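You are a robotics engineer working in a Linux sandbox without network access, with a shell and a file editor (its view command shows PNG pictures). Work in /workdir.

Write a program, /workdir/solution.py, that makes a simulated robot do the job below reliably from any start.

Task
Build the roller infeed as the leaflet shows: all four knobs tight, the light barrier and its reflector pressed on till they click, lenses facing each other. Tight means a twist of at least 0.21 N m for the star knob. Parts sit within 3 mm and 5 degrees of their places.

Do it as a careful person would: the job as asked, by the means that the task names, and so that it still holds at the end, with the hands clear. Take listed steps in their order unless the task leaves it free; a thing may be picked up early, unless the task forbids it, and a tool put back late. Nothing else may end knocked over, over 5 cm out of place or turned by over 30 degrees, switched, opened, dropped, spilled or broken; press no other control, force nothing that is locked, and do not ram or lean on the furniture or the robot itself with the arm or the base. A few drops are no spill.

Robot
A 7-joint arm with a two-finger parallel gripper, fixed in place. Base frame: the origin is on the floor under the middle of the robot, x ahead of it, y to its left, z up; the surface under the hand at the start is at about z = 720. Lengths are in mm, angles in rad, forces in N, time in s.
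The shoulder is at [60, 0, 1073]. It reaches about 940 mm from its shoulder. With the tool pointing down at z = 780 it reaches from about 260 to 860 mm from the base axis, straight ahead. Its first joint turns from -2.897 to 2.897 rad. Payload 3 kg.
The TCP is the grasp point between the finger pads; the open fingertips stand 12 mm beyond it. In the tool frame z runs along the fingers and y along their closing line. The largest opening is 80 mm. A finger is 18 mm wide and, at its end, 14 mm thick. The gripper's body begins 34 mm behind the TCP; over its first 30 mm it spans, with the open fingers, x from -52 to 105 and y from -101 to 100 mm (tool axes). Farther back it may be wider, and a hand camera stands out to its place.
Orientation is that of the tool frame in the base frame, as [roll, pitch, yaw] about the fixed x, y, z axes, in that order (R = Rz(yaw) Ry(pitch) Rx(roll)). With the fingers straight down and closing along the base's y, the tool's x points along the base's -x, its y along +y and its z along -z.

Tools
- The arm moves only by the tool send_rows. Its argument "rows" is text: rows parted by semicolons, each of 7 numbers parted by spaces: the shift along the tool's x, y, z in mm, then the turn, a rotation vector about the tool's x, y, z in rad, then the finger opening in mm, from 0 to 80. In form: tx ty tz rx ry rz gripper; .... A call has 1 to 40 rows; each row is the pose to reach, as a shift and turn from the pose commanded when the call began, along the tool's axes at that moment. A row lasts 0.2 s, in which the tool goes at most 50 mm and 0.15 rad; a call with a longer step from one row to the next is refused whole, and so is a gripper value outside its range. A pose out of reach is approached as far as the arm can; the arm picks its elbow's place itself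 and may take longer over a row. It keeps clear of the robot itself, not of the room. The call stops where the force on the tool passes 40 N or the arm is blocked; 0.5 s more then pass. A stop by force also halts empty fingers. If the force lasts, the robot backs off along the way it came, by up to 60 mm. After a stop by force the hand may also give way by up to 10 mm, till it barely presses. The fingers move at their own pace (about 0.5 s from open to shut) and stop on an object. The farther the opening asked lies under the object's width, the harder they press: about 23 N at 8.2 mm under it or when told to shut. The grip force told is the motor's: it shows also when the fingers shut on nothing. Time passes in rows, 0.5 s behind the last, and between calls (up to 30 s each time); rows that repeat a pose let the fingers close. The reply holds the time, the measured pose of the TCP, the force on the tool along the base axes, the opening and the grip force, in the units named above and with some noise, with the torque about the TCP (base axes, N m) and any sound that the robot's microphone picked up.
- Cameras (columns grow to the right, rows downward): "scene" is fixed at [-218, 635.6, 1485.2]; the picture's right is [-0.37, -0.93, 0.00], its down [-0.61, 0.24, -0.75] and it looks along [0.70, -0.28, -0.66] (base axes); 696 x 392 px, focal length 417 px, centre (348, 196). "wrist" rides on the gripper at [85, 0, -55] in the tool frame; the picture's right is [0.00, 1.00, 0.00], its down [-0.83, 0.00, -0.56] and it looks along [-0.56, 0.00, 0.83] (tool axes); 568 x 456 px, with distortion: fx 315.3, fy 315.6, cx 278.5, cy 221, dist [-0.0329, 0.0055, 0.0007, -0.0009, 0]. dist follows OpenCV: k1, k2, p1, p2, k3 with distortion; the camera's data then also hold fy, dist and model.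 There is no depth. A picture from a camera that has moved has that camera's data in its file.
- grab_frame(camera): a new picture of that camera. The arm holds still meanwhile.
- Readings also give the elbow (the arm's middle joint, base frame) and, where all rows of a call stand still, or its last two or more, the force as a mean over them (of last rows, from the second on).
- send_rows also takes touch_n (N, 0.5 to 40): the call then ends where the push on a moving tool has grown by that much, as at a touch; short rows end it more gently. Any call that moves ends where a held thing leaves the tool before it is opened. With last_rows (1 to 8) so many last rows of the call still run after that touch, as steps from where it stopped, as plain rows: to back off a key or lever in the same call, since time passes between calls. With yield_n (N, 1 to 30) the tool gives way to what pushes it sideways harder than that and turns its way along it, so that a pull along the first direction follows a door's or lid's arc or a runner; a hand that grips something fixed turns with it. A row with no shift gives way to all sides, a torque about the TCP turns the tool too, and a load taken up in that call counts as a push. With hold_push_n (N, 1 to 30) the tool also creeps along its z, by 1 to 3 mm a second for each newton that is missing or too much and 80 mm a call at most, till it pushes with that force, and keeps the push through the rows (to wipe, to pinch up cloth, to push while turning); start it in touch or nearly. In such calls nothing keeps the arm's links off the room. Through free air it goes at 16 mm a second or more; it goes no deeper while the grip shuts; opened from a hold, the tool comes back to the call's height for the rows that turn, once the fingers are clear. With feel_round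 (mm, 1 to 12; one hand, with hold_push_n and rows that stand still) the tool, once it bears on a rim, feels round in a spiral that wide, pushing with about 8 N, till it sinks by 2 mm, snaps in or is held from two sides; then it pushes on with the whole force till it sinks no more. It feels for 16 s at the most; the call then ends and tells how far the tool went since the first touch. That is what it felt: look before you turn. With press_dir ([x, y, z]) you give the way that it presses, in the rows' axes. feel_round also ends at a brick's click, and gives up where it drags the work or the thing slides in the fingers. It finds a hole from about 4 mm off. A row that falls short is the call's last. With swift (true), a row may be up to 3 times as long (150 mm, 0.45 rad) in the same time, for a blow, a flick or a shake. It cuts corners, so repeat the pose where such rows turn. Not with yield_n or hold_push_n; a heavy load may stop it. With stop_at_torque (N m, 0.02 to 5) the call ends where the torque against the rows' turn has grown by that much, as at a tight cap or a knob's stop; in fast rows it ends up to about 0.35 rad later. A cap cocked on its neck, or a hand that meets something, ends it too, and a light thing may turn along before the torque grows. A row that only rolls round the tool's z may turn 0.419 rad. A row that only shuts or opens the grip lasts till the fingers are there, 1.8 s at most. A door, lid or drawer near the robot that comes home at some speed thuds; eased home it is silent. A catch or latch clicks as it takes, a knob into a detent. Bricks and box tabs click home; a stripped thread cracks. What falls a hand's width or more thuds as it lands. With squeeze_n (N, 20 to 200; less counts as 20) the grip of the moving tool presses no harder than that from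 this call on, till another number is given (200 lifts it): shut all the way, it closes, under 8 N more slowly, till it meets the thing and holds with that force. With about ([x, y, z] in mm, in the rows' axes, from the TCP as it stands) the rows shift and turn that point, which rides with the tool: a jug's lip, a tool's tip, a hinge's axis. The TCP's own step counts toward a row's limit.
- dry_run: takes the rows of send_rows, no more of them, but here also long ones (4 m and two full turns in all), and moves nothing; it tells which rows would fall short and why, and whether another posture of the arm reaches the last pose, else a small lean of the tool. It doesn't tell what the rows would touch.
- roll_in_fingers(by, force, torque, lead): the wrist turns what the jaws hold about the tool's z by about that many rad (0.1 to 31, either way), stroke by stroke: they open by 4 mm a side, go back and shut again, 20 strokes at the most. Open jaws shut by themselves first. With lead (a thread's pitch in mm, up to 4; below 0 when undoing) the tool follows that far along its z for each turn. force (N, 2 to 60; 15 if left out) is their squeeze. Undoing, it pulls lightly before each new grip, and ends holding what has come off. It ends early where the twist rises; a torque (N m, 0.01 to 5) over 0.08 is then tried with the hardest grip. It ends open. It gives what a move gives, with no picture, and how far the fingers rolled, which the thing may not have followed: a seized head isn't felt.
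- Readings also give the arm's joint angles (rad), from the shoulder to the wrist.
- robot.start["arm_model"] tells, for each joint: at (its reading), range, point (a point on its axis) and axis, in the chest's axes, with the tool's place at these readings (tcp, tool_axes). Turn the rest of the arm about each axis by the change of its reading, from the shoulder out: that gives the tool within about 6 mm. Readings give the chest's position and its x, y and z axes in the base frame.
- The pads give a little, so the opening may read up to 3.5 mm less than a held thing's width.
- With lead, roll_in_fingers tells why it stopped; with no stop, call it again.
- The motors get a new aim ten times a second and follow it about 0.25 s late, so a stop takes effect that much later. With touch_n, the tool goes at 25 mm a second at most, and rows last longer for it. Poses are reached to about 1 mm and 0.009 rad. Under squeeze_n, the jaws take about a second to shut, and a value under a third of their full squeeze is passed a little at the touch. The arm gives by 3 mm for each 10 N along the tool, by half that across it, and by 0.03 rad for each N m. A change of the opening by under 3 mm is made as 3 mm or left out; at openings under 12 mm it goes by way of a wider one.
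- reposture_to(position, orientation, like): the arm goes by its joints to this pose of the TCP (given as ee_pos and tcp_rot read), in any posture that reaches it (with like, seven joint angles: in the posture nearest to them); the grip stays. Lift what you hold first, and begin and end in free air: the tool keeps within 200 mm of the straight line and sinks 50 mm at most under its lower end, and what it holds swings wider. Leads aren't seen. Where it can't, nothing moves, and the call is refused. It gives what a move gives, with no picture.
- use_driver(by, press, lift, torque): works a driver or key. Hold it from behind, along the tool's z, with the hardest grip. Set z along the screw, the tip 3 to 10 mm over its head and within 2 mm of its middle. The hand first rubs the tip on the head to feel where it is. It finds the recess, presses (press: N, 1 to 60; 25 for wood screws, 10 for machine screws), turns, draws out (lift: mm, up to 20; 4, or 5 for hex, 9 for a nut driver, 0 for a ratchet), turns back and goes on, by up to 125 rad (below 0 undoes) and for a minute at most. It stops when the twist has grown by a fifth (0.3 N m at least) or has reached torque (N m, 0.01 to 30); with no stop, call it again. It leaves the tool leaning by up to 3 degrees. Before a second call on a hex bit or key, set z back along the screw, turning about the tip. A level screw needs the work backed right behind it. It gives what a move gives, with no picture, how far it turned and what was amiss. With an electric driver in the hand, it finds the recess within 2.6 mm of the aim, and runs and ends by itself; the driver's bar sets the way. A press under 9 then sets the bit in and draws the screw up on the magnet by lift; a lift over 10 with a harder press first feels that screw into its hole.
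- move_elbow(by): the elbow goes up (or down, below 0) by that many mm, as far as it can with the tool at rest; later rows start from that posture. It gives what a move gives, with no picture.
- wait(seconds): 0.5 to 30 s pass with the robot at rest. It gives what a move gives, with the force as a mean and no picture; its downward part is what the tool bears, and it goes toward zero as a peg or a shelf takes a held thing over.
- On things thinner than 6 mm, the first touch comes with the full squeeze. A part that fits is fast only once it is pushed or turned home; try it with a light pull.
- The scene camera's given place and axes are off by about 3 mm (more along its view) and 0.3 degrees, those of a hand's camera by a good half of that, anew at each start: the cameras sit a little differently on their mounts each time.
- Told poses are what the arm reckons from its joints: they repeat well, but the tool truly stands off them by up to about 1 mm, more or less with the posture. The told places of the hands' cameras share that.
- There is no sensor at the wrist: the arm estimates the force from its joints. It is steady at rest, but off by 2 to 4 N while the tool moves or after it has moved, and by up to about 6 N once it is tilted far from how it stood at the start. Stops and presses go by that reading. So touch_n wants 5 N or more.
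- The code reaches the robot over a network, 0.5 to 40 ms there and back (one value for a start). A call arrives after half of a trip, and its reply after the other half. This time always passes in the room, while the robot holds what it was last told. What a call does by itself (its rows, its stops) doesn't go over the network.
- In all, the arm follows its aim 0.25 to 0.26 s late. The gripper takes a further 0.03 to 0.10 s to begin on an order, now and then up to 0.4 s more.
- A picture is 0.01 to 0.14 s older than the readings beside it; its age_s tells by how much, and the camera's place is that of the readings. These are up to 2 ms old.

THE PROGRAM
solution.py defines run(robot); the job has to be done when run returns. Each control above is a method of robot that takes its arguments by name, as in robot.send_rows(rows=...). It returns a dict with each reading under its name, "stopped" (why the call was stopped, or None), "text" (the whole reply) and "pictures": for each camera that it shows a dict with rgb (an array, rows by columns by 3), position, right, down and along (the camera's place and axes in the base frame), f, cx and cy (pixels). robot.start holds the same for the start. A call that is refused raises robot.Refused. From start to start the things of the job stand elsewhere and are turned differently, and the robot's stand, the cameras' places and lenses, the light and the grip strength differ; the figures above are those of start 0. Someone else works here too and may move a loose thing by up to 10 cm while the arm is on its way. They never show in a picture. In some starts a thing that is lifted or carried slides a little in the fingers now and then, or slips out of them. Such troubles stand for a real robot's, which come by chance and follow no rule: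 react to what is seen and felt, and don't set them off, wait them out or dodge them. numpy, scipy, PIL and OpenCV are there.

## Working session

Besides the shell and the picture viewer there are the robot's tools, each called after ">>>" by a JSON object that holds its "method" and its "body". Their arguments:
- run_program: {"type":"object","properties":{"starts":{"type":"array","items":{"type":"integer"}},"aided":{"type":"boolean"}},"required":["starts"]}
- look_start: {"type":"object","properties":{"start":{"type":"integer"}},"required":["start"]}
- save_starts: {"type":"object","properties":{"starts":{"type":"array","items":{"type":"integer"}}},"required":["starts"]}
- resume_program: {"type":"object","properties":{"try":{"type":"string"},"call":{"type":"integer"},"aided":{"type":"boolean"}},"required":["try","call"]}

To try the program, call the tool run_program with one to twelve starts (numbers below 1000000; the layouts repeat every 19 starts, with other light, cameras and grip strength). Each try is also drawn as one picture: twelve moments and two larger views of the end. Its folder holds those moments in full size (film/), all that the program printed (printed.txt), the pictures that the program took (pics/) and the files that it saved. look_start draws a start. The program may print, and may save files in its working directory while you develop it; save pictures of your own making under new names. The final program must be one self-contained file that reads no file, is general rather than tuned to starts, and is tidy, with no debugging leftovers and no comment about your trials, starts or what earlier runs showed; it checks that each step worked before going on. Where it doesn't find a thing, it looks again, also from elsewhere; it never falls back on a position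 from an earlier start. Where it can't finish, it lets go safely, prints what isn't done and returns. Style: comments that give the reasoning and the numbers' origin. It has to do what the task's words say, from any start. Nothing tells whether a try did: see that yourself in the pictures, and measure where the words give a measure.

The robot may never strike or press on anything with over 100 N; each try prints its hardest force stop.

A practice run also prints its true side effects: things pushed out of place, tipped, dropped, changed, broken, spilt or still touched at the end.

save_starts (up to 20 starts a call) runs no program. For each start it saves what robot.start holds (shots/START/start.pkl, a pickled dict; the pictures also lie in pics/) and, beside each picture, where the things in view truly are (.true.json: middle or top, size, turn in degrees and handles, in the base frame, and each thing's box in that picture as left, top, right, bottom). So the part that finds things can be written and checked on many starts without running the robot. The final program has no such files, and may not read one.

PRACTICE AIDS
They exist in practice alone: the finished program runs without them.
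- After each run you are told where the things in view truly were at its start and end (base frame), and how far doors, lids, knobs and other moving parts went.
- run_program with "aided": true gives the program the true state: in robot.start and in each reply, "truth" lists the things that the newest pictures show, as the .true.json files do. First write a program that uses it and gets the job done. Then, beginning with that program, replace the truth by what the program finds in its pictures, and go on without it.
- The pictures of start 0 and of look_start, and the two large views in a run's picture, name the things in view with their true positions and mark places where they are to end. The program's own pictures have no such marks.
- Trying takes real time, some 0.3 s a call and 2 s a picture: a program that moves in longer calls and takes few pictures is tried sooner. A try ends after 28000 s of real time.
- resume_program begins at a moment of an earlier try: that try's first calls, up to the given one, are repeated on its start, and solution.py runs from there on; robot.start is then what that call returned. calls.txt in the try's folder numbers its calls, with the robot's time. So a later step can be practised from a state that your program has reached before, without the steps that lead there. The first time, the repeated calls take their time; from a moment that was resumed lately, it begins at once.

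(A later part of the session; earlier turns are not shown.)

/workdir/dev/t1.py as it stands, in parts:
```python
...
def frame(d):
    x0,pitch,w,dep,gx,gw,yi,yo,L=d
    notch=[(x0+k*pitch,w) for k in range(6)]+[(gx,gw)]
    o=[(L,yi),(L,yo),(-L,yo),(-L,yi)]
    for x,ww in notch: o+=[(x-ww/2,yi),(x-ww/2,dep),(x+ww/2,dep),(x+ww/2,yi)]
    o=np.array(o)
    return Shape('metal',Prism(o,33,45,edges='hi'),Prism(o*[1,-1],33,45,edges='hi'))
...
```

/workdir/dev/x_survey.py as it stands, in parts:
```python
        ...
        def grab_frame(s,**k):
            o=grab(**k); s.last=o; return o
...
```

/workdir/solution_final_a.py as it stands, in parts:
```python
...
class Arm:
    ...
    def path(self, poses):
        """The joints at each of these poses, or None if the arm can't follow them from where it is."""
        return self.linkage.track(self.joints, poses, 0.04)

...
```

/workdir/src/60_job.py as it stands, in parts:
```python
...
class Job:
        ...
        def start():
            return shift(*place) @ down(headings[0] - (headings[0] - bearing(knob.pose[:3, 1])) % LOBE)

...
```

View /workdir/runs/055_start1003/film.png

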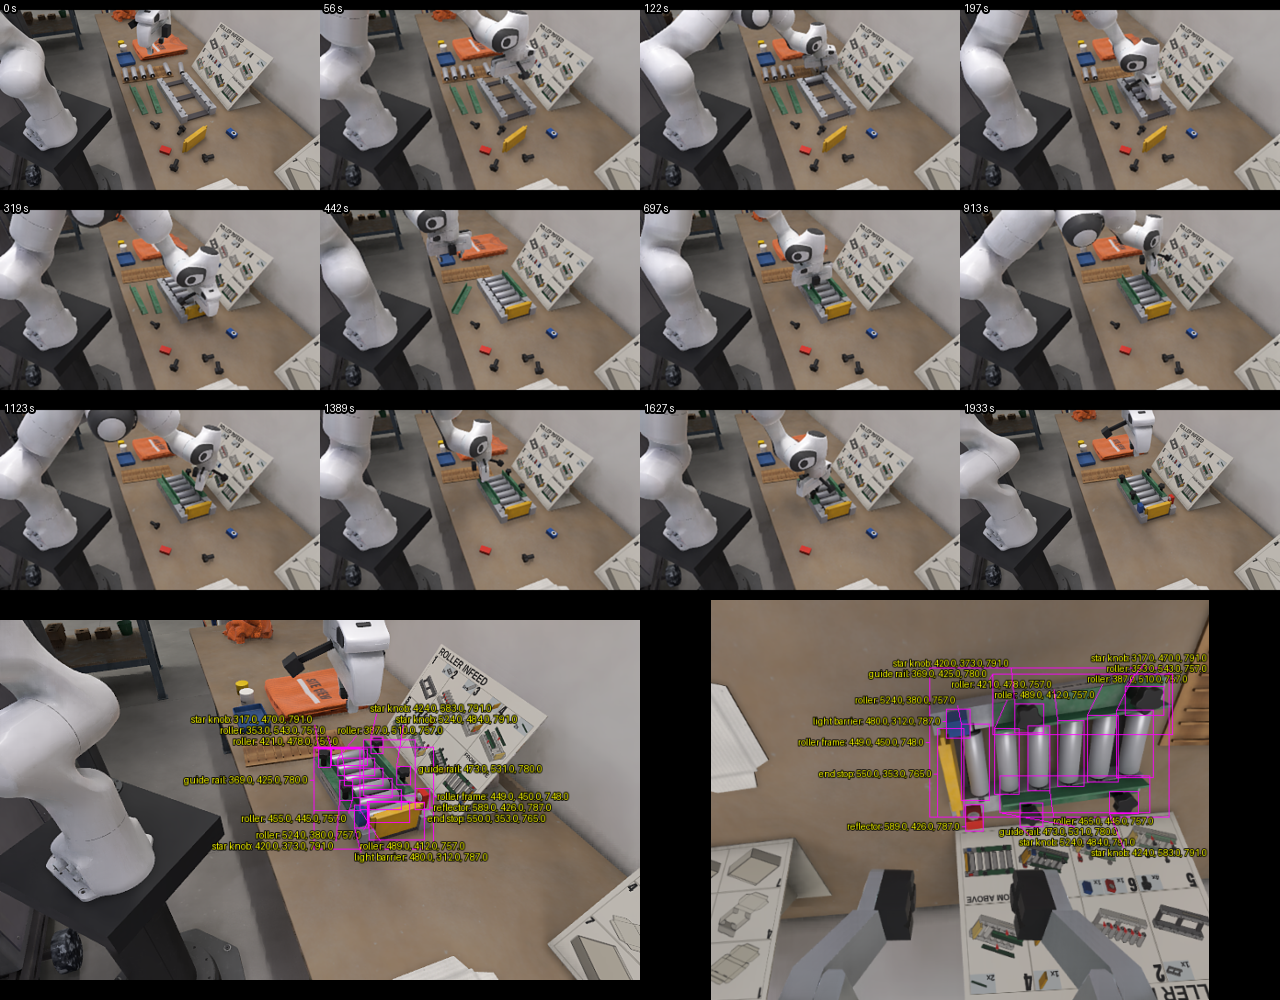

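>>> {"method": "run_program", "body": {"starts": [1007,1008,1009,1010,1011,1012], "aided": false}}

```text
start 1007: the program ran to its end; ended at 1514 s after 748 calls; force stops 0; side effects: none; picture: runs/056_start1007/film.png
truly, at the start (base frame, mm): roller frame middle [574.0, 394.0, 748.0], turned -45.0 degrees; roller middle [194.0, 463.0, 741.0], turned 44.0 degrees; roller middle [230.0, 498.0, 741.0], turned 44.0 degrees; roller middle [266.0, 533.0, 741.0], turned 44.0 degrees; roller middle [273.0, 319.0, 735.0], turned -135.0 degrees; roller middle [325.0, 616.0, 741.0], turned 44.0 degrees; roller middle [466.0, 728.0, 735.0], turned -12.0 degrees; guide rail middle [410.0, 357.0, 734.0], turned -48.0 degrees; guide rail middle [376.0, 304.0, 734.0], turned 138.0 degrees; end stop middle [878.0, 148.0, 753.0], turned 66.0 degrees; star knob middle [722.0, 63.0, 735.0], turned -27.0 degrees; star knob middle [784.0, 254.0, 735.0], turned 107.0 degrees; star knob middle [574.0, 104.0, 735.0], turned -34.0 degrees; star knob middle [735.0, 212.0, 735.0], turned 115.0 degrees; light barrier middle [638.0, 135.0, 730.0], turned -55.0 degrees; reflector middle [668.0, 12.0, 728.0], turned -135.0 degrees
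truly, at the end (base frame, mm): roller frame middle [573.0, 394.0, 748.0], turned -45.0 degrees; roller middle [612.0, 356.0, 757.0], turned -45.0 degrees; roller middle [578.0, 388.0, 757.0], turned -45.0 degrees; roller middle [512.0, 455.0, 757.0], turned -45.0 degrees; roller middle [545.0, 422.0, 757.0], turned 135.0 degrees; roller middle [478.0, 487.0, 757.0], turned -45.0 degrees; roller middle [646.0, 322.0, 757.0], turned -44.0 degrees; guide rail middle [598.0, 474.0, 780.0], turned -45.0 degrees; guide rail middle [493.0, 369.0, 780.0], turned 135.0 degrees; end stop middle [674.0, 295.0, 765.0], turned 136.0 degrees; star knob middle [543.0, 316.0, 791.0], turned -33.0 degrees; star knob middle [548.0, 526.0, 791.0], turned 163.0 degrees; star knob middle [440.0, 415.0, 791.0], turned -162.0 degrees; star knob middle [651.0, 426.0, 791.0], turned 7.0 degrees; light barrier middle [602.0, 254.0, 787.0], turned -44.0 degrees; reflector middle [713.0, 367.0, 787.0], turned -45.0 degrees
The roller infeed is built.

start 1008: the program ran to its end; ended at 1533 s after 773 calls; force stops 0; side effects: none; picture: runs/056_start1008/film.png
truly, at the start (base frame, mm): roller frame middle [604.0, -27.0, 748.0], turned -91.0 degrees; roller middle [350.0, 248.0, 741.0], turned 2.0 degrees; roller middle [401.0, 227.0, 741.0], turned 3.0 degrees; roller middle [451.0, 229.0, 741.0], turned 3.0 degrees; roller middle [501.0, 231.0, 741.0], turned 3.0 degrees; roller middle [551.0, 234.0, 741.0], turned 3.0 degrees; roller middle [681.0, 223.0, 735.0], turned 8.0 degrees; guide rail middle [426.0, 20.0, 734.0], turned 96.0 degrees; guide rail middle [336.0, -57.0, 734.0], turned 93.0 degrees; end stop middle [706.0, -336.0, 753.0], turned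 68.0 degrees; star knob middle [420.0, -198.0, 735.0], turned -80.0 degrees; star knob middle [344.0, -449.0, 735.0], turned 44.0 degrees; star knob middle [445.0, -432.0, 735.0], turned 116.0 degrees; star knob middle [665.0, -268.0, 735.0], turned -174.0 degrees; light barrier middle [524.0, -371.0, 730.0], turned 57.0 degrees; reflector middle [450.0, -344.0, 728.0], turned 136.0 degrees
truly, at the end (base frame, mm): roller frame middle [603.0, -27.0, 748.0], turned -91.0 degrees; roller middle [600.0, -129.0, 757.0], turned -92.0 degrees; roller middle [602.0, -81.0, 757.0], turned -92.0 degrees; roller middle [602.0, -35.0, 757.0], turned -91.0 degrees; roller middle [604.0, 12.0, 757.0], turned -91.0 degrees; roller middle [605.0, 60.0, 757.0], turned -92.0 degrees; roller middle [606.0, 107.0, 757.0], turned 88.0 degrees; guide rail middle [678.0, 11.0, 780.0], turned -91.0 degrees; guide rail middle [530.0, 14.0, 780.0], turned 88.0 degrees; end stop middle [599.0, -168.0, 765.0], turned 89.0 degrees; star knob middle [528.0, 85.0, 791.0], turned 160.0 degrees; star knob middle [680.0, -61.0, 791.0], turned -37.0 degrees; star knob middle [682.0, 80.0, 791.0], turned -166.0 degrees; star knob middle [524.0, -56.0, 791.0], turned 179.0 degrees; light barrier middle [521.0, -143.0, 787.0], turned -92.0 degrees; reflector middle [679.0, -147.0, 787.0], turned -92.0 degrees
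The roller infeed is built.

start 1009: the program ran to its end; ended at 1679 s after 819 calls; force stops 0; side effects: none; picture: runs/056_start1009/film.png
truly, at the start (base frame, mm): roller frame middle [472.0, 436.0, 748.0], turned 133.0 degrees; roller middle [105.0, 411.0, 735.0], turned -132.0 degrees; roller middle [169.0, 525.0, 741.0], turned 40.0 degrees; roller middle [207.0, 557.0, 741.0], turned 40.0 degrees; roller middle [246.0, 589.0, 741.0], turned 40.0 degrees; roller middle [284.0, 621.0, 741.0], turned 40.0 degrees; roller middle [423.0, 748.0, 735.0], turned 36.0 degrees; guide rail middle [377.0, 345.0, 734.0], turned -47.0 degrees; guide rail middle [270.0, 299.0, 734.0], turned 121.0 degrees; end stop middle [706.0, 292.0, 753.0], turned -49.0 degrees; star knob middle [771.0, 232.0, 735.0], turned 26.0 degrees; star knob middle [564.0, 135.0, 735.0], turned 87.0 degrees; star knob middle [679.0, 112.0, 735.0], turned 0.0 degrees; star knob middle [424.0, 182.0, 735.0], turned -93.0 degrees; light barrier middle [699.0, 367.0, 730.0], turned 69.0 degrees; reflector middle [745.0, 166.0, 728.0], turned 38.0 degrees
truly, at the end (base frame, mm): roller frame middle [472.0, 436.0, 748.0], turned 133.0 degrees; roller middle [403.0, 511.0, 757.0], turned 133.0 degrees; roller middle [467.0, 441.0, 757.0], turned -47.0 degrees; roller middle [498.0, 407.0, 757.0], turned -47.0 degrees; roller middle [531.0, 372.0, 757.0], turned -47.0 degrees; roller middle [562.0, 338.0, 757.0], turned -47.0 degrees; roller middle [435.0, 475.0, 757.0], turned -47.0 degrees; guide rail middle [444.0, 357.0, 780.0], turned 133.0 degrees; guide rail middle [553.0, 457.0, 780.0], turned -47.0 degrees; end stop middle [375.0, 539.0, 765.0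], turned -47.0 degrees; star knob middle [602.0, 407.0, 791.0], turned -128.0 degrees; star knob middle [490.0, 302.0, 791.0], turned -95.0 degrees; star knob middle [393.0, 405.0, 791.0], turned -118.0 degrees; star knob middle [506.0, 510.0, 791.0], turned -119.0 degrees; light barrier middle [449.0, 576.0, 787.0], turned 133.0 degrees; reflector middle [334.0, 469.0, 787.0], turned 133.0 degrees
roller: how it sits in the fingers can't be told
roller: how it sits in the fingers can't be told
The roller infeed is built.

start 1010: the program ran to its end; ended at 1556 s after 768 calls; force stops 0; side effects: none; picture: runs/056_start1010/film.png
truly, at the start (base frame, mm): roller frame middle [491.0, 352.0, 748.0], turned -45.0 degrees; roller middle [118.0, 405.0, 741.0], turned 45.0 degrees; roller middle [154.0, 440.0, 741.0], turned 45.0 degrees; roller middle [189.0, 475.0, 741.0], turned 45.0 degrees; roller middle [225.0, 510.0, 741.0], turned 45.0 degrees; roller middle [260.0, 545.0, 741.0], turned 45.0 degrees; roller middle [348.0, 618.0, 735.0], turned 48.0 degrees; guide rail middle [324.0, 302.0, 734.0], turned 133.0 degrees; guide rail middle [323.0, 164.0, 734.0], turned -34.0 degrees; end stop middle [700.0, 198.0, 753.0], turned 39.0 degrees; star knob middle [635.0, -93.0, 735.0], turned 149.0 degrees; star knob middle [653.0, 91.0, 735.0], turned 178.0 degrees; star knob middle [665.0, 17.0, 735.0], turned -125.0 degrees; star knob middle [626.0, 178.0, 735.0], turned 128.0 degrees; light barrier middle [794.0, 136.0, 730.0], turned -126.0 degrees; reflector middle [796.0, 222.0, 728.0], turned 135.0 degrees
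truly, at the end (base frame, mm): roller frame middle [491.0, 352.0, 748.0], turned -45.0 degrees; roller middle [563.0, 280.0, 757.0], turned -45.0 degrees; roller middle [529.0, 314.0, 757.0], turned -45.0 degrees; roller middle [496.0, 347.0, 757.0], turned -45.0 degrees; roller middle [463.0, 381.0, 757.0], turned -45.0 degrees; roller middle [397.0, 447.0, 757.0], turned -45.0 degrees; roller middle [430.0, 414.0, 757.0], turned -45.0 degrees; guide rail middle [516.0, 432.0, 780.0], turned -46.0 degrees; guide rail middle [411.0, 328.0, 780.0], turned 135.0 degrees; end stop middle [590.0, 252.0, 765.0], turned 135.0 degrees; star knob middle [457.0, 276.0, 791.0], turned -175.0 degrees; star knob middle [567.0, 385.0, 791.0], turned 152.0 degrees; star knob middle [359.0, 375.0, 791.0], turned -85.0 degrees; star knob middle [468.0, 483.0, 791.0], turned -122.0 degrees; light barrier middle [518.0, 213.0, 787.0], turned -45.0 degrees; reflector middle [630.0, 324.0, 787.0], turned -45.0 degrees
roller: how it sits in the fingers can't be told
star knob: the part slipped out of the fingers
The roller infeed is built.

start 1011: the program ran to its end; ended at 1555 s after 809 calls; force stops 0; side effects: none; picture: runs/056_start1011/film.png
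truly, at the start (base frame, mm): roller frame middle [434.0, 405.0, 748.0], turned -39.0 degrees; roller middle [103.0, 471.0, 741.0], turned 42.0 degrees; roller middle [140.0, 505.0, 741.0], turned 42.0 degrees; roller middle [177.0, 539.0, 741.0], turned 42.0 degrees; roller middle [214.0, 572.0, 741.0], turned 42.0 degrees; roller middle [251.0, 606.0, 741.0], turned 42.0 degrees; roller middle [288.0, 640.0, 741.0], turned 42.0 degrees; guide rail middle [290.0, 323.0, 734.0], turned -53.0 degrees; guide rail middle [235.0, 248.0, 734.0], turned 134.0 degrees; end stop middle [418.0, 55.0, 753.0], turned -147.0 degrees; star knob middle [517.0, -38.0, 735.0], turned -70.0 degrees; star knob middle [604.0, 128.0, 735.0], turned -133.0 degrees; star knob middle [709.0, 201.0, 735.0], turned -136.0 degrees; star knob middle [617.0, 281.0, 735.0], turned 50.0 degrees; light barrier middle [553.0, 67.0, 730.0], turned -29.0 degrees; reflector middle [427.0, 186.0, 728.0], turned 124.0 degrees
truly, at the end (base frame, mm): roller frame middle [433.0, 404.0, 748.0], turned -39.0 degrees; roller middle [513.0, 340.0, 757.0], turned -39.0 degrees; roller middle [476.0, 370.0, 757.0], turned -39.0 degrees; roller middle [439.0, 399.0, 757.0], turned -39.0 degrees; roller middle [366.0, 459.0, 757.0], turned -39.0 degrees; roller middle [329.0, 488.0, 757.0], turned -39.0 degrees; roller middle [403.0, 429.0, 757.0], turned -39.0 degrees; guide rail middle [450.0, 486.0, 780.0], turned -39.0 degrees; guide rail middle [357.0, 372.0, 780.0], turned 141.0 degrees; end stop middle [543.0, 317.0, 765.0], turned -39.0 degrees; star knob middle [409.0, 324.0, 791.0], turned -132.0 degrees; star knob middle [299.0, 412.0, 791.0], turned -150.0 degrees; star knob middle [505.0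, 445.0, 791.0], turned 136.0 degrees; star knob middle [395.0, 532.0, 791.0], turned -151.0 degrees; light barrier middle [475.0, 269.0, 787.0], turned -39.0 degrees; reflector middle [575.0, 392.0, 787.0], turned -39.0 degrees
reflector: it didn't stay as it was set down
reflector: it isn't where it was
The roller infeed is built.

start 1012: the program ran to its end; ended at 1627 s after 808 calls; force stops 0; side effects: none; picture: runs/056_start1012/film.png
truly, at the start (base frame, mm): roller frame middle [451.0, 391.0, 748.0], turned -52.0 degrees; roller middle [71.0, 411.0, 735.0], turned 40.0 degrees; roller middle [153.0, 498.0, 741.0], turned 42.0 degrees; roller middle [190.0, 532.0, 741.0], turned 42.0 degrees; roller middle [227.0, 565.0, 741.0], turned 42.0 degrees; roller middle [264.0, 599.0, 741.0], turned 42.0 degrees; roller middle [350.0, 687.0, 738.0], turned -24.0 degrees; guide rail middle [304.0, 329.0, 734.0], turned -44.0 degrees; guide rail middle [254.0, 267.0, 734.0], turned 147.0 degrees; end stop middle [738.0, 260.0, 753.0], turned 27.0 degrees; star knob middle [472.0, 97.0, 735.0], turned 17.0 degrees; star knob middle [668.0, 65.0, 735.0], turned 27.0 degrees; star knob middle [418.0, 185.0, 735.0], turned 137.0 degrees; star knob middle [548.0, -16.0, 735.0], turned 44.0 degrees; light barrier middle [630.0, 247.0, 730.0], turned 77.0 degrees; reflector middle [586.0, 96.0, 728.0], turned -132.0 degrees
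truly, at the end (base frame, mm): roller frame middle [451.0, 391.0, 748.0], turned -52.0 degrees; roller middle [515.0, 311.0, 757.0], turned -52.0 degrees; roller middle [486.0, 349.0, 757.0], turned 129.0 degrees; roller middle [427.0, 422.0, 757.0], turned -52.0 degrees; roller middle [398.0, 459.0, 757.0], turned -52.0 degrees; roller middle [369.0, 496.0, 757.0], turned -52.0 degrees; roller middle [457.0, 386.0, 757.0], turned -52.0 degrees; guide rail middle [486.0, 468.0, 780.0], turned -52.0 degrees; guide rail middle [369.0, 377.0, 780.0], turned 128.0 degrees; end stop middle [538.0, 280.0, 765.0], turned -52.0 degrees; star knob middle [531.0, 415.0, 791.0], turned 86.0 degrees; star knob middle [410.0, 318.0, 791.0], turned -128.0 degrees; star knob middle [443.0, 524.0, 791.0], turned -151.0 degrees; star knob middle [324.0, 431.0, 791.0], turned 68.0 degrees; light barrier middle [462.0, 250.0, 787.0], turned -52.0 degrees; reflector middle [586.0, 347.0, 787.0], turned -52.0 degrees
roller: the part slipped out of the fingers
star knob: the part slipped out of the fingers
The roller infeed is built.
```

```bash
cd /workdir; cat > /tmp/m.py <<'EOF'
import numpy as np
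# start: frame(x,y,yaw); rollers; rails; stop; knobs; barrier; reflector  (x,y[,yaw]) as told at the end
D={
1000:((554,433,-42),[(631,365),(595,396),(560,428),(525,460),(455,523),(490,491)],[(575,514),(476,404)],(659,338),[(525,354),(523,563),(628,468),(421,450)],(589,295),(695,412)),
1001:((497,300,-44),[(536,261),(503,295),(469,328),(435,361),(401,393),(569,228)],[(418,275),(520,381)],(597,201),[(473,432),(465,223),(364,320),(572,333)],(526,161),(636,274)),
1002:((460,493,-47),[(530,419),(498,454),(464,487),(401,555),(368,590),(433,521)],[(486,572),(379,471)],(556,391),[(442,626),(536,523),(426,418),(328,519)],(484,353),(598,462)),
1003:((449,450,-44),[(524,380),(489,412),(455,445),(421,478),(387,510),(353,543)],[(473,531),(369,425)],(550,353),[(524,484),(317,470),(420,373),(424,583)],(480,312),(589,426)),
1004:((491,477,-41),[(533,442),(497,472),(462,504),(426,533),(390,564),(570,411)],[(510,559),(413,446)],(599,385),[(459,606),(565,514),(358,489),(466,399)],(530,340),(632,460)),
1005:((447,403,-49),[(422,433),(482,361),(452,397),(390,468),(359,504),(514,325)],[(478,481),(366,384)],(540,297),[(408,328),(317,434),(432,537),(526,431)],(465,262),(584,366)),
1006:((577,398,-48),[(613,358),(581,393),(550,428),(518,463),(487,497),(646,324)],[(606,478),(496,378)],(671,294),[(654,427),(559,530),(540,322),(445,426)],(598,258),(715,365)),
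1007:((573,394,-45),[(612,356),(578,388),(512,455),(545,422),(478,487),(646,322)],[(598,474),(493,369)],(674,295),[(543,316),(548,526),(440,415),(651,426)],(602,254),(713,367)),
1008:((603,-27,-91),[(600,-129),(602,-81),(602,-35),(604,12),(605,60),(606,107)],[(678,11),(530,14)],(599,-168),[(528,85),(680,-61),(682,80),(524,-56)],(521,-143),(679,-147)),
1009:((472,436,133),[(403,511),(467,441),(498,407),(531,372),(562,338),(435,475)],[(444,357),(553,457)],(375,539),[(602,407),(490,302),(393,405),(506,510)],(449,576),(334,469)),
1010:((491,352,-45),[(563,280),(529,314),(496,347),(463,381),(397,447),(430,414)],[(516,432),(411,328)],(590,252),[(457,276),(567,385),(359,375),(468,483)],(518,213),(630,324)),
1011:((433,404,-39),[(513,340),(476,370),(439,399),(366,459),(329,488),(403,429)],[(450,486),(357,372)],(543,317),[(409,324),(299,412),(505,445),(395,532)],(475,269),(575,392)),
1012:((451,391,-52),[(515,311),(486,349),(427,422),(398,459),(369,496),(457,386)],[(486,468),(369,377)],(538,280),[(531,415),(410,318),(443,524),(324,431)],(462,250),(586,347)),
}
S=[[(-133+47*k,0) for k in range(6)],[(-39,74),(-39,-74)],[(141,0)],[(x,y) for y in(77,-77) for x in(-109.5,31.5)],[(118,-79)],[(118,79)]]
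print('worst offset in mm: roller rail stop knob barrier reflector (values are told to 1 mm and 1 degree)')
for s,(f,*g) in D.items():
    def offs(yaw):
        a=np.radians(yaw); R=np.array([[np.cos(a),-np.sin(a)],[np.sin(a),np.cos(a)]])
        return [np.linalg.norm(((np.atleast_2d(p)-f[:2])@R)[:,None]-np.array(q)[None],axis=2).min(0).max() for p,q in zip(g,S)]
    y=min(f[2]+np.linspace(-.5,.5,21),key=lambda y:np.sum(np.square(offs(y))))
    print(s,np.round(offs(y),1))
EOF
python /tmp/m.py
cat > /tmp/v.py <<'EOF'
import glob,cv2,numpy as np,os
ims=[]
for d in sorted(glob.glob('/workdir/runs/05[56]_start10*')):
    im=cv2.imread(d+'/film.png'); c=im[600:1000,711:1209].copy()
    cv2.putText(c,d[-4:],(5,25),0,0.9,(0,0,255),2); ims.append(c)
while len(ims)%4: ims.append(0*ims[0])
cv2.imwrite('/workdir/v/ends.png',np.vstack([np.hstack(ims[i:i+4]) for i in range(0,len(ims),4)]))
ims=[]
for d in sorted(glob.glob('/workdir/runs/05[56]_start10*')):
    fs=sorted(glob.glob(d+'/pics/*_wrist.png'),key=lambda f:int(os.path.basename(f).split('_')[0]))
    c=cv2.resize(cv2.imread(fs[-1]),None,fx=0.85,fy=0.85); cv2.putText(c,d[-4:],(5,25),0,0.9,(0,0,255),2); ims.append(c)
while len(ims)%4: ims.append(0*ims[0])
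cv2.imwrite('/workdir/v/lasts.png',np.vstack([np.hstack(ims[i:i+4]) for i in range(0,len(ims),4)]))
EOF
python /tmp/v.py
```

```text
worst offset in mm: roller rail stop knob barrier reflector (values are told to 1 mm and 1 degree)
1000 [1.3 0.6 0.6 1.4 0.4 0.8]
1001 [1.2 1.2 0.9 1.7 0.2 0.6]
1002 [1.5 0.9 1.  1.6 0.2 0.6]
1003 [1.4 1.6 1.  1.9 0.8 0.5]
1004 [1.8 0.7 0.9 1.5 0.6 0.4]
1005 [1.1 0.7 0.8 1.7 0.3 0.3]
1006 [1.8 1.5 1.1 1.6 0.5 0.9]
1007 [0.8 1.  0.5 1.8 1.  0.8]
1008 [1.1 0.9 0.4 1.3 0.1 0. ]
1009 [1.3 1.1 0.7 1.9 0.2 0.8]
1010 [1.4 0.3 0.3 1.5 0.5 0.3]
1011 [1.2 1.5 1.2 0.9 0.8 0.5]
1012 [1.7 1.  0.1 1.7 0.8 0.2]
```

View /workdir/v/lasts.png

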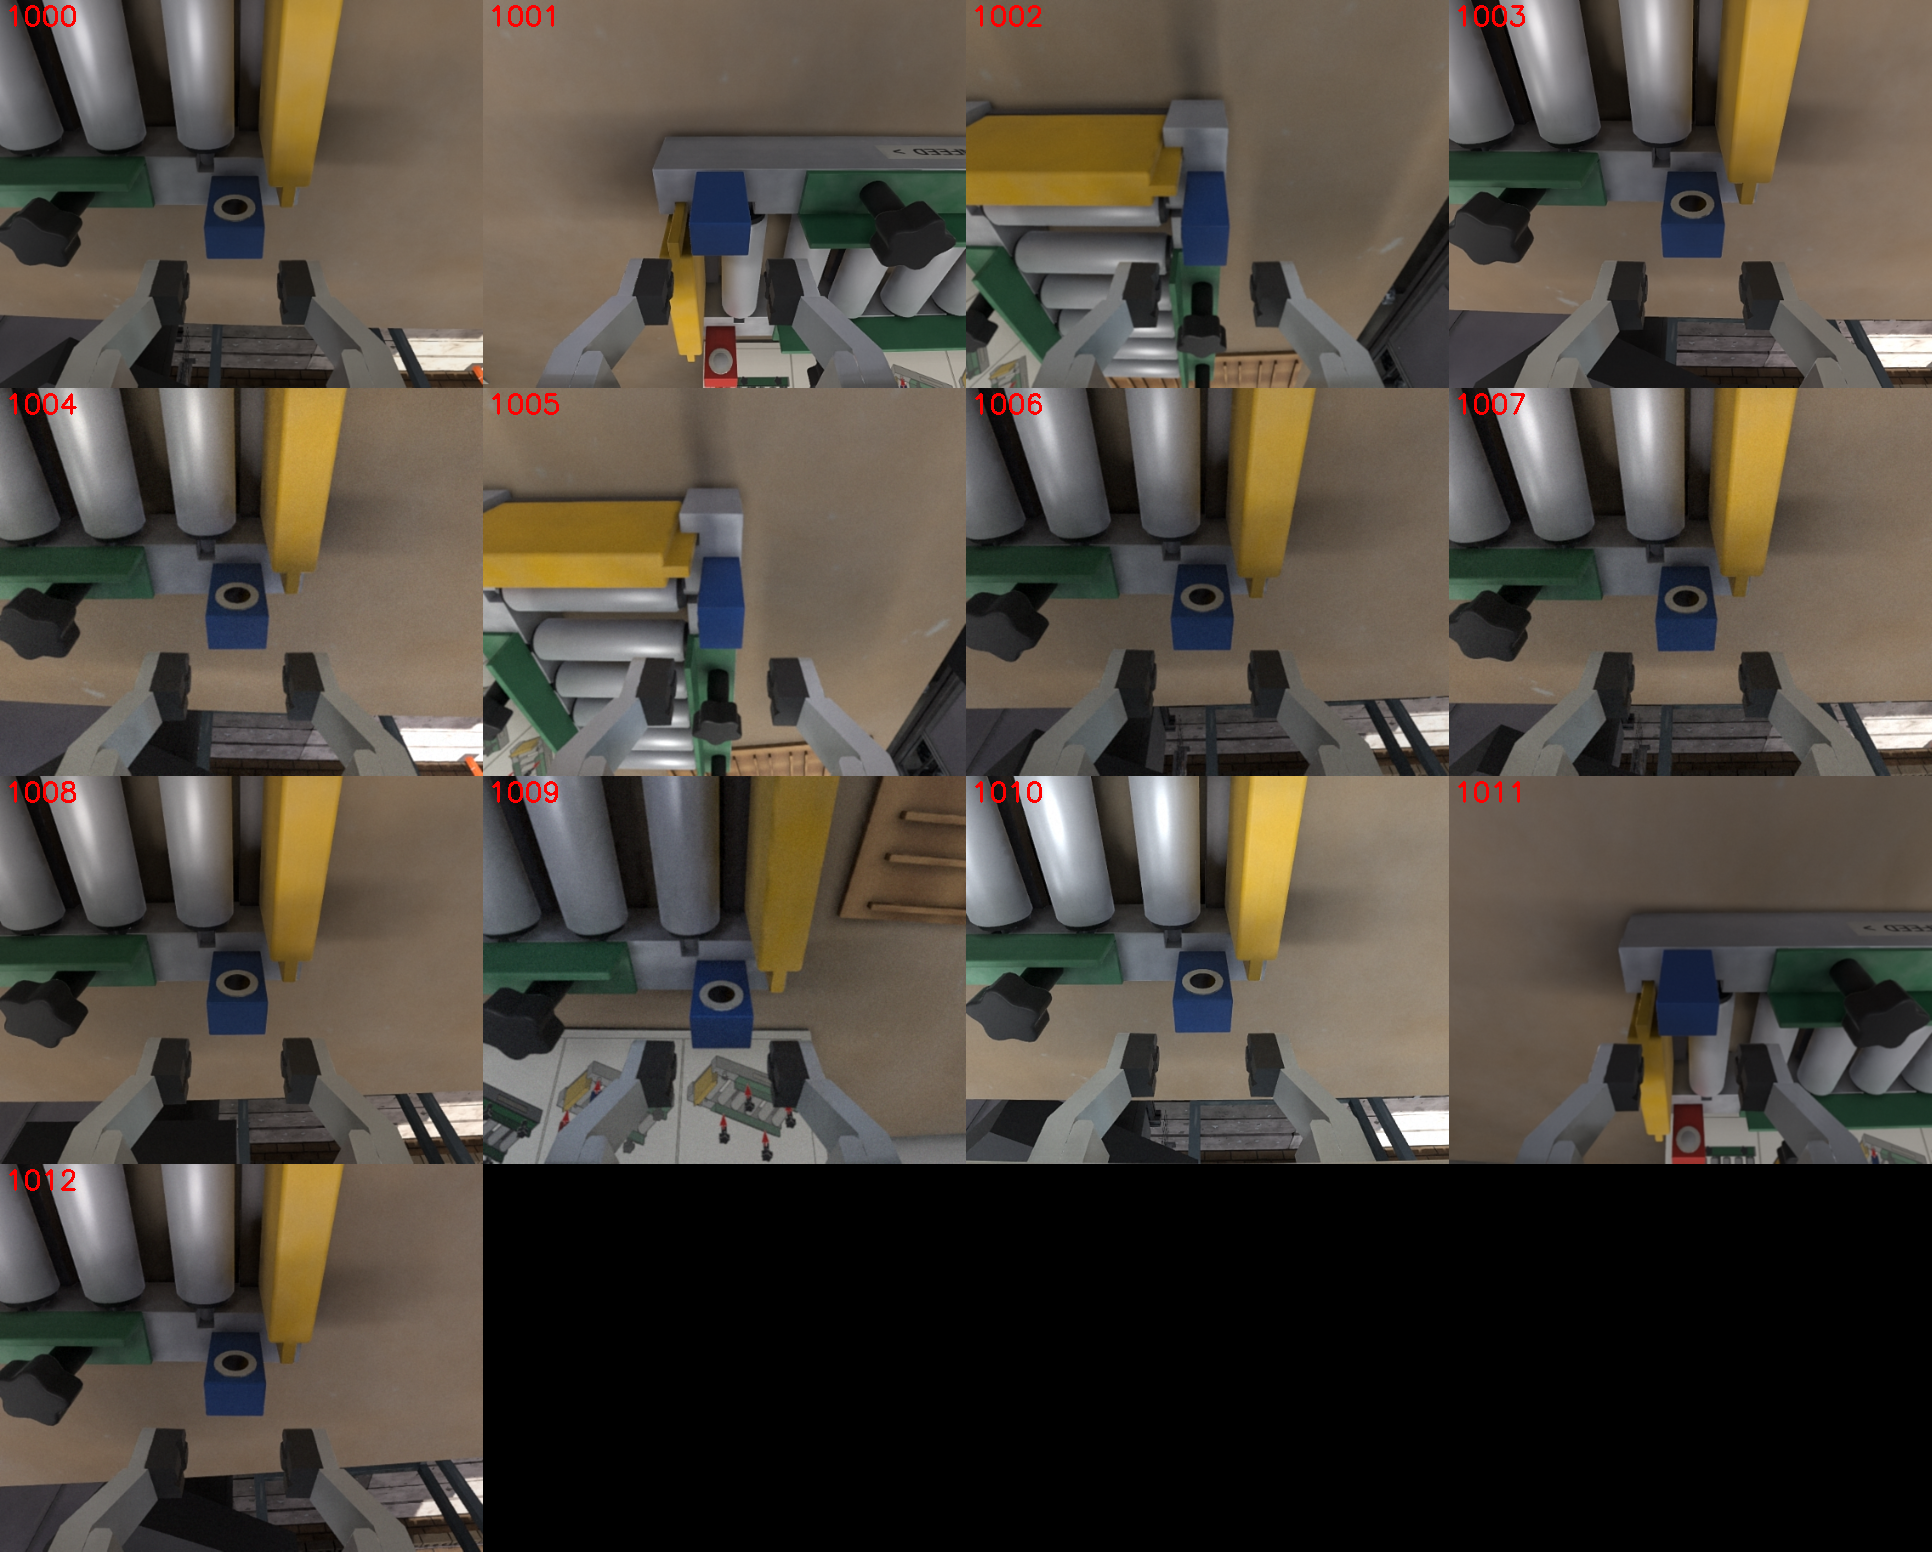

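```bash
cd /workdir; awk '$2>395 && $2<720' runs/055_start1003/calls.txt | grep -c grab; awk '$2>395 && $2<720' runs/055_start1003/calls.txt | grep grab | awk '{printf "%s(%s) ",$1,$2}'; echo; ls runs/055_start1003/pics | grep png | sort -n | tr '\n' ' '; cat runs/055_start1003/pics/999_wrist.json | head -c 600
```

```text
42
228(399.0) 230(402.8) 233(409.2) 235(419.2) 246(441.9) 248(445.6) 251(453.0) 253(460.1) 255(461.9) 263(477.5) 266(484.9) 268(488.6) 270(496.7) 273(501.1) 275(504.9) 278(509.1) 280(516.8) 282(518.6) 290(533.8) 293(538.9) 295(542.7) 297(549.7) 300(557.9) 302(561.7) 305(566.8) 307(571.5) 317(589.6) 319(593.5) 322(601.2) 324(609.2) 335(631.7) 337(637.5) 339(641.3) 342(653.0) 344(655.1) 349(666.8) 351(671.2) 353(674.2) 361(703.3) 363(706.3) 368(712.5) 371(719.0) 
000_scene.png 000_wrist.png 001_scene.png 003_wrist.png 005_wrist.png 008_wrist.png 010_wrist.png 012_wrist.png 014_wrist.png 016_wrist.png 019_wrist.png 021_wrist.png 023_wrist.png 027_wrist.png 029_wrist.png 031_wrist.png 033_wrist.png 036_wrist.png 038_wrist.png 041_wrist.png 044_wrist.png 046_wrist.png 048_wrist.png 051_wrist.png 053_wrist.png 057_wrist.png 059_wrist.png 062_wrist.png 064_wrist.png 070_wrist.png 073_wrist.png 079_wrist.png 083_wrist.png 085_wrist.png 091_wrist.png 094_wrist.png 100_wrist.png 104_wrist.png 106_wrist.png 112_wrist.png 114_wrist.png 120_wrist.png 123_wrist.png 126_wrist.png 132_wrist.png 134_wrist.png 140_wrist.png 143_wrist.png 145_wrist.png 151_wrist.png 154_wrist.png 159_wrist.png 163_wrist.png 165_wrist.png 171_wrist.png 173_wrist.png 178_wrist.png 183_wrist.png 185_wrist.png 191_wrist.png 193_wrist.png 198_wrist.png 202_wrist.png 204_wrist.png 209_wrist.png 211_wrist.png 217_wrist.png 221_wrist.png 223_wrist.png 229_wrist.png 231_wrist.png 237_wrist.png 240_wrist.png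 242_wrist.png 251_wrist.png 253_wrist.png 255_wrist.png 257_wrist.png 261_wrist.png 263_wrist.png 266_wrist.png 269_wrist.png 281_wrist.png 283_wrist.png 286_wrist.png 288_wrist.png 290_wrist.png 299_wrist.png 302_wrist.png 304_wrist.png 307_wrist.png 310_wrist.png 312_wrist.png 315_wrist.png 317_wrist.png 319_wrist.png 328_wrist.png 331_wrist.png 333_wrist.png 335_wrist.png 339_wrist.png 341_wrist.png 344_wrist.png 346_wrist.png 357_wrist.png 359_wrist.png 362_wrist.png 364_wrist.png 376_wrist.png 378_wrist.png 380_wrist.png 384_wrist.png 386_wrist.png 391_wrist.png 393_wrist.png 395_wrist.png 404_wrist.png 406_wrist.png 411_wrist.png 414_wrist.png 416_wrist.png 418_wrist.png 422_wrist.png 424_wrist.png 429_wrist.png 431_wrist.png 436_wrist.png 439_wrist.png 441_wrist.png 447_wrist.png 449_wrist.png 454_wrist.png 458_wrist.png 460_wrist.png 465_wrist.png 467_wrist.png 475_wrist.png 477_wrist.png 538_wrist.png 544_wrist.png 549_wrist.png 552_wrist.png 557_wrist.png 559_wrist.png 564_wrist.png 567_wrist.png 569_wrist.png 574_wrist.png 576_wrist.png 584_wrist.png 586_wrist.png 604_wrist.png 610_wrist.png 653_wrist.png 660_wrist.png 665_wrist.png 667_wrist.png 672_wrist.png 674_wrist.png 679_wrist.png 683_wrist.png 685_wrist.png 690_wrist.png 692_wrist.png 697_wrist.png 701_wrist.png 704_wrist.png 709_wrist.png 711_wrist.png 718_wrist.png 720_wrist.png 739_wrist.png 745_wrist.png 751_wrist.png 757_wrist.png 799_wrist.png 805_wrist.png 810_wrist.png 812_wrist.png 817_wrist.png 819_wrist.png 824_wrist.png 827_wrist.png 829_wrist.png 834_wrist.png 836_wrist.png 841_wrist.png 844_wrist.png 846_wrist.png 851_wrist.png 853_wrist.png 860_wrist.png 862_wrist.png 917_wrist.png 923_wrist.png 928_wrist.png 930_wrist.png 935_wrist.png 938_wrist.png 943_wrist.png 946_wrist.png 948_wrist.png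 953_wrist.png 955_wrist.png 962_wrist.png 965_wrist.png 967_wrist.png 972_wrist.png 974_wrist.png 979_wrist.png 982_wrist.png 984_wrist.png 989_wrist.png 991_wrist.png 996_wrist.png 999_wrist.png 1001_wrist.png 1007_wrist.png 1009_wrist.png 1015_wrist.png {"position": [606.6, 150.8, 902.8], "right": [-0.9991, 0.043, -0.0016], "down": [0.0358, 0.853, 0.5207], "along": [0.0237, 0.5202, -0.8537], "f": 315.3, "cx": 278.5, "cy": 221.0, "fy": 315.6, "dist": [-0.0329, 0.0055, 0.0007, -0.0009, 0], "model": "radial", "age_s": 0.021}
```

```bash
cd /workdir; cat > /tmp/v.py <<'EOF'
import glob,cv2,numpy as np,os
d='/workdir/runs/055_start1003'
fs=sorted(glob.glob(d+'/pics/*_wrist.png'),key=lambda f:int(os.path.basename(f).split('_')[0]))
g=[l.split() for l in open(d+'/calls.txt') if 'grab' in l]
fs=fs[-(len(g)-1):]; g=g[-len(fs):]
ims=[]
for f,c in zip(fs,g):
    if 395<float(c[1])<710:
        im=cv2.resize(cv2.imread(f),None,fx=0.5,fy=0.5); cv2.putText(im,'%s %ss'%(c[0],c[1]),(5,18),0,0.55,(0,0,255),2); ims.append(im)
while len(ims)%7: ims.append(0*ims[0])
cv2.imwrite('/workdir/v/a.png',np.vstack([np.hstack(ims[i:i+7]) for i in range(0,len(ims),7)]))
EOF
python /tmp/v.py
```

```text
(no output)
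```

View /workdir/v/a.png

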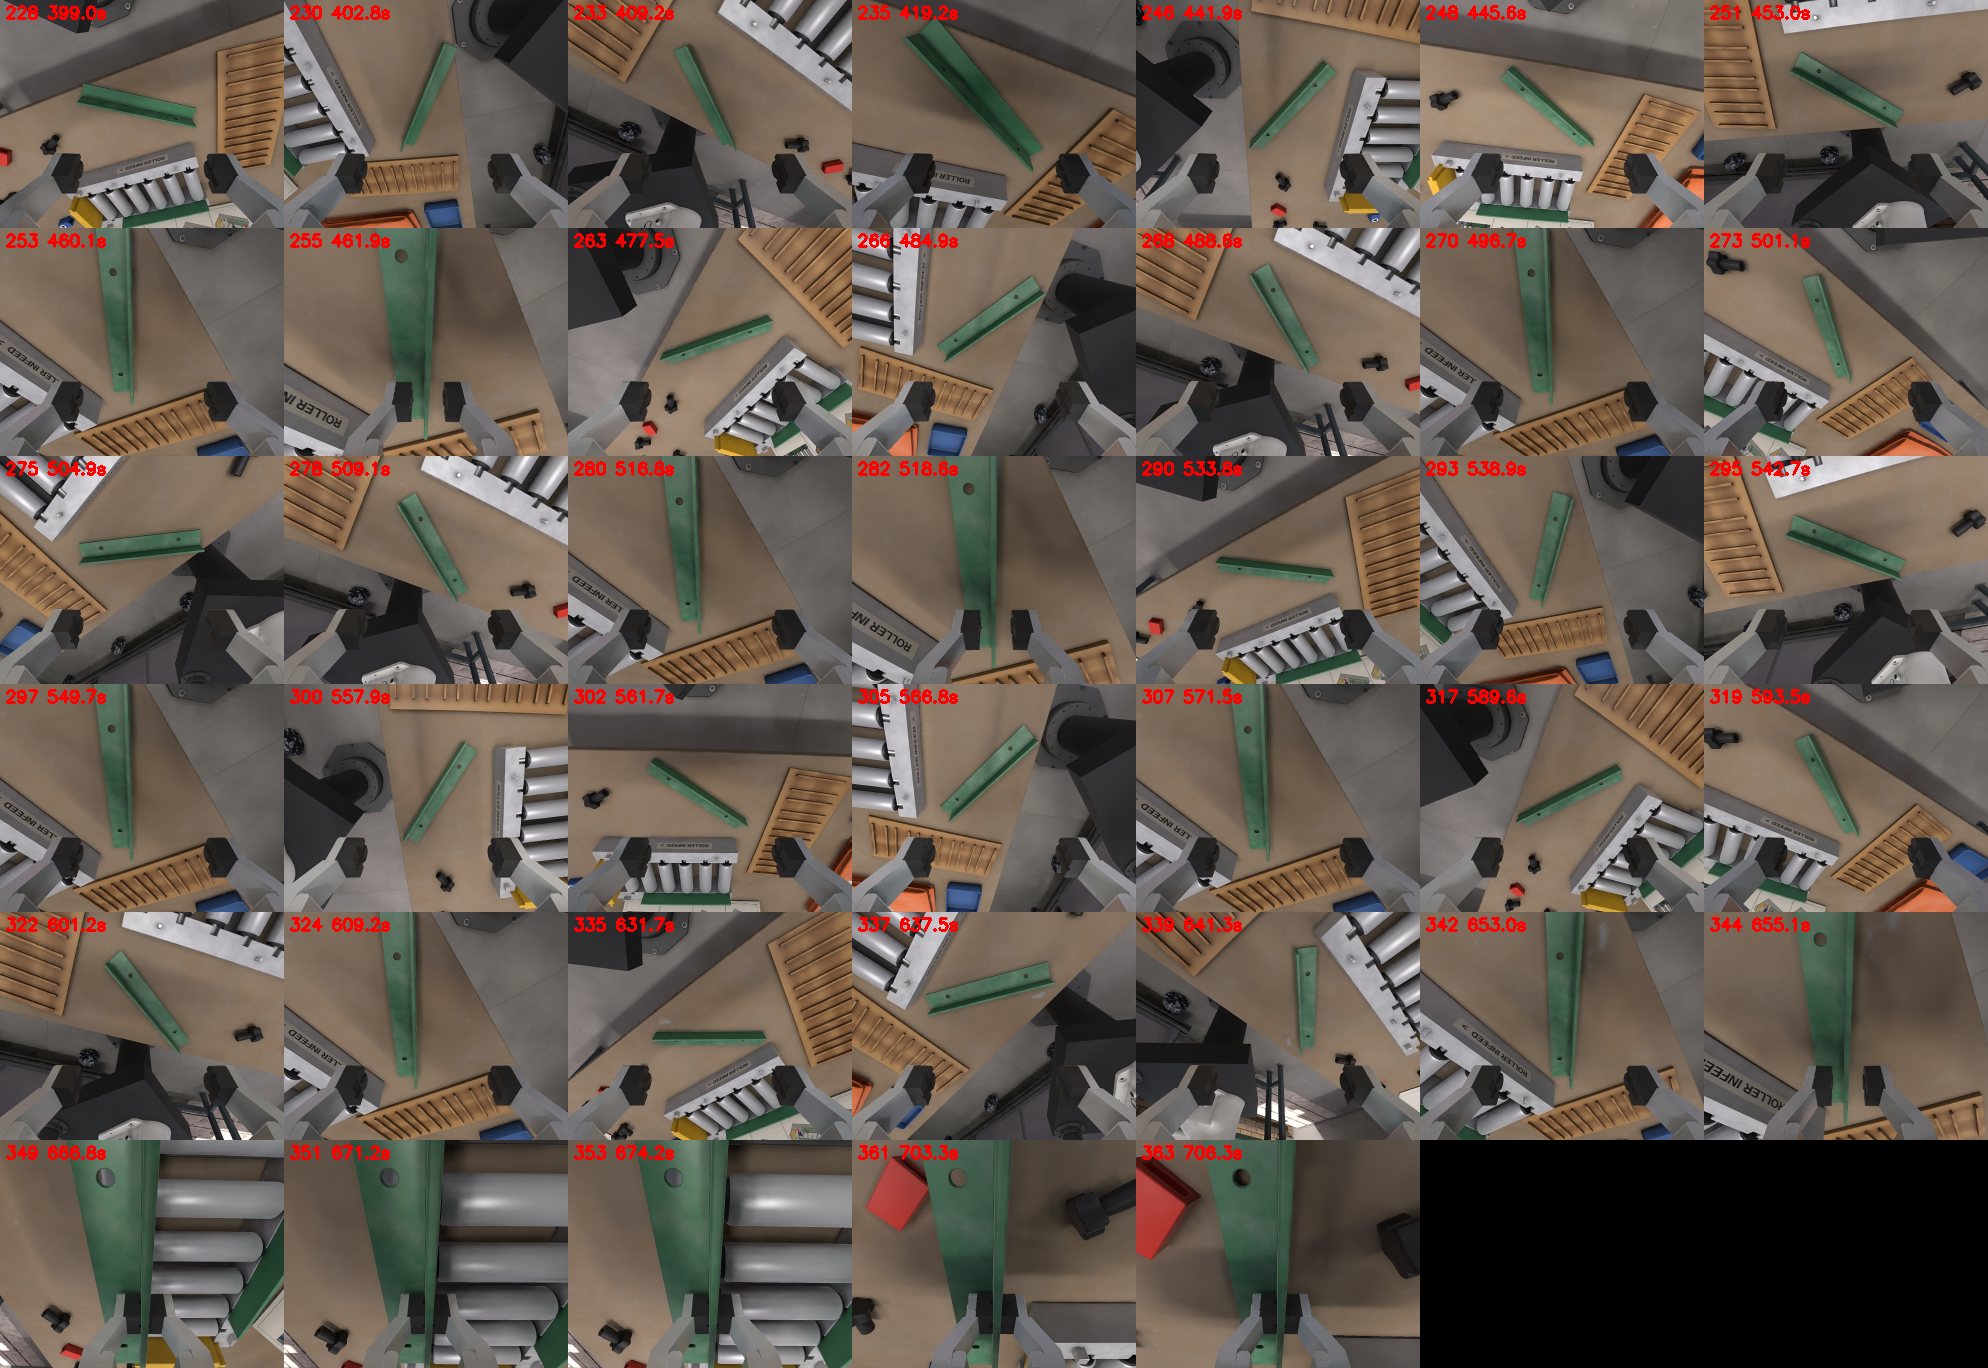

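```bash
cd /workdir; sed -n '253,263p;280,290p;342,362p' runs/055_start1003/calls.txt; echo; echo "gaps on closing round a rail, logged runs:"; for f in runs/04[5-9]*/log.txt runs/05[04]*/log.txt; do awk '/=== FILL/{r=($0~/guide rail/)} r && /squeeze_n.: 200/{for(i=1;i<=NF;i++) if($i=="gap") printf "%s ",$(i+1)}' $f; done; echo
```

```text
253 460.1 s grab_frame
254 461.9 s send_rows
255 461.9 s grab_frame
256 465.1 s send_rows
257 466.1 s send_rows
258 467.4 s send_rows
259 468.7 s send_rows
260 470.8 s send_rows
261 476.0 s send_rows
262 477.5 s send_rows
263 477.5 s grab_frame
280 516.8 s grab_frame
281 518.6 s send_rows
282 518.6 s grab_frame
283 522.1 s send_rows
284 523.0 s send_rows
285 524.3 s send_rows
286 525.6 s send_rows
287 527.7 s send_rows
288 532.3 s send_rows
289 533.8 s send_rows
290 533.8 s grab_frame
342 653.0 s grab_frame
343 655.1 s send_rows
344 655.1 s grab_frame
345 658.4 s send_rows
346 659.7 s send_rows
347 661.0 s send_rows
348 666.8 s send_rows
349 666.8 s grab_frame
350 671.2 s send_rows
351 671.2 s grab_frame
352 674.2 s send_rows
353 674.2 s grab_frame
354 677.3 s send_rows
355 678.8 s send_rows
356 679.9 s send_rows
357 696.8 s send_rows
358 697.7 s send_rows
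359 699.0 s send_rows
360 703.3 s send_rows
361 703.3 s grab_frame
362 706.2 s send_rows

gaps on closing round a rail, logged runs:
3.9 3.8 3.3 3.7 3.9 3.9 3.8 3.8 3.7 3.7 4.0 4.0 3.9 3.9 3.8 3.5 3.7 3.7 3.7 3.7 3.9 3.9 3.8 3.8 3.8 4.0 3.7 3.7 3.6 3.8 3.6 3.9 3.6 3.6 3.6 4.0 4.0 4.0 3.6 3.9 3.5 3.8 3.8 3.8 3.9 3.9 3.7 3.7 3.6 3.8 3.8 3.8 3.9 4.5 3.7 3.8 3.9 3.9 3.6 3.8 3.6 3.8 3.9 3.9 3.8 3.5 3.5 3.5 3.5 3.8 4.0 4.1 3.7 3.7 3.7 3.7 3.7 3.7 3.7 3.7 3.7 3.8 3.9 3.7 3.7 3.7 3.7 3.9 3.9 3.9 3.9 3.8 4.3 3.9 3.9 3.8 3.4 3.8 4.0 4.0 4.0 4.0 
```

```bash
cd /workdir; cat > solution.py <<'EOF'
def run(robot):
    print(robot.start["text"])
    print(robot.send_rows(rows="0 0 0 0 0 0 0;0 0 0 0 0 0 0;0 0 0 0 0 0 0")["text"])
    robot.grab_frame(camera="wrist")
EOF
```

```text
(no output)
```

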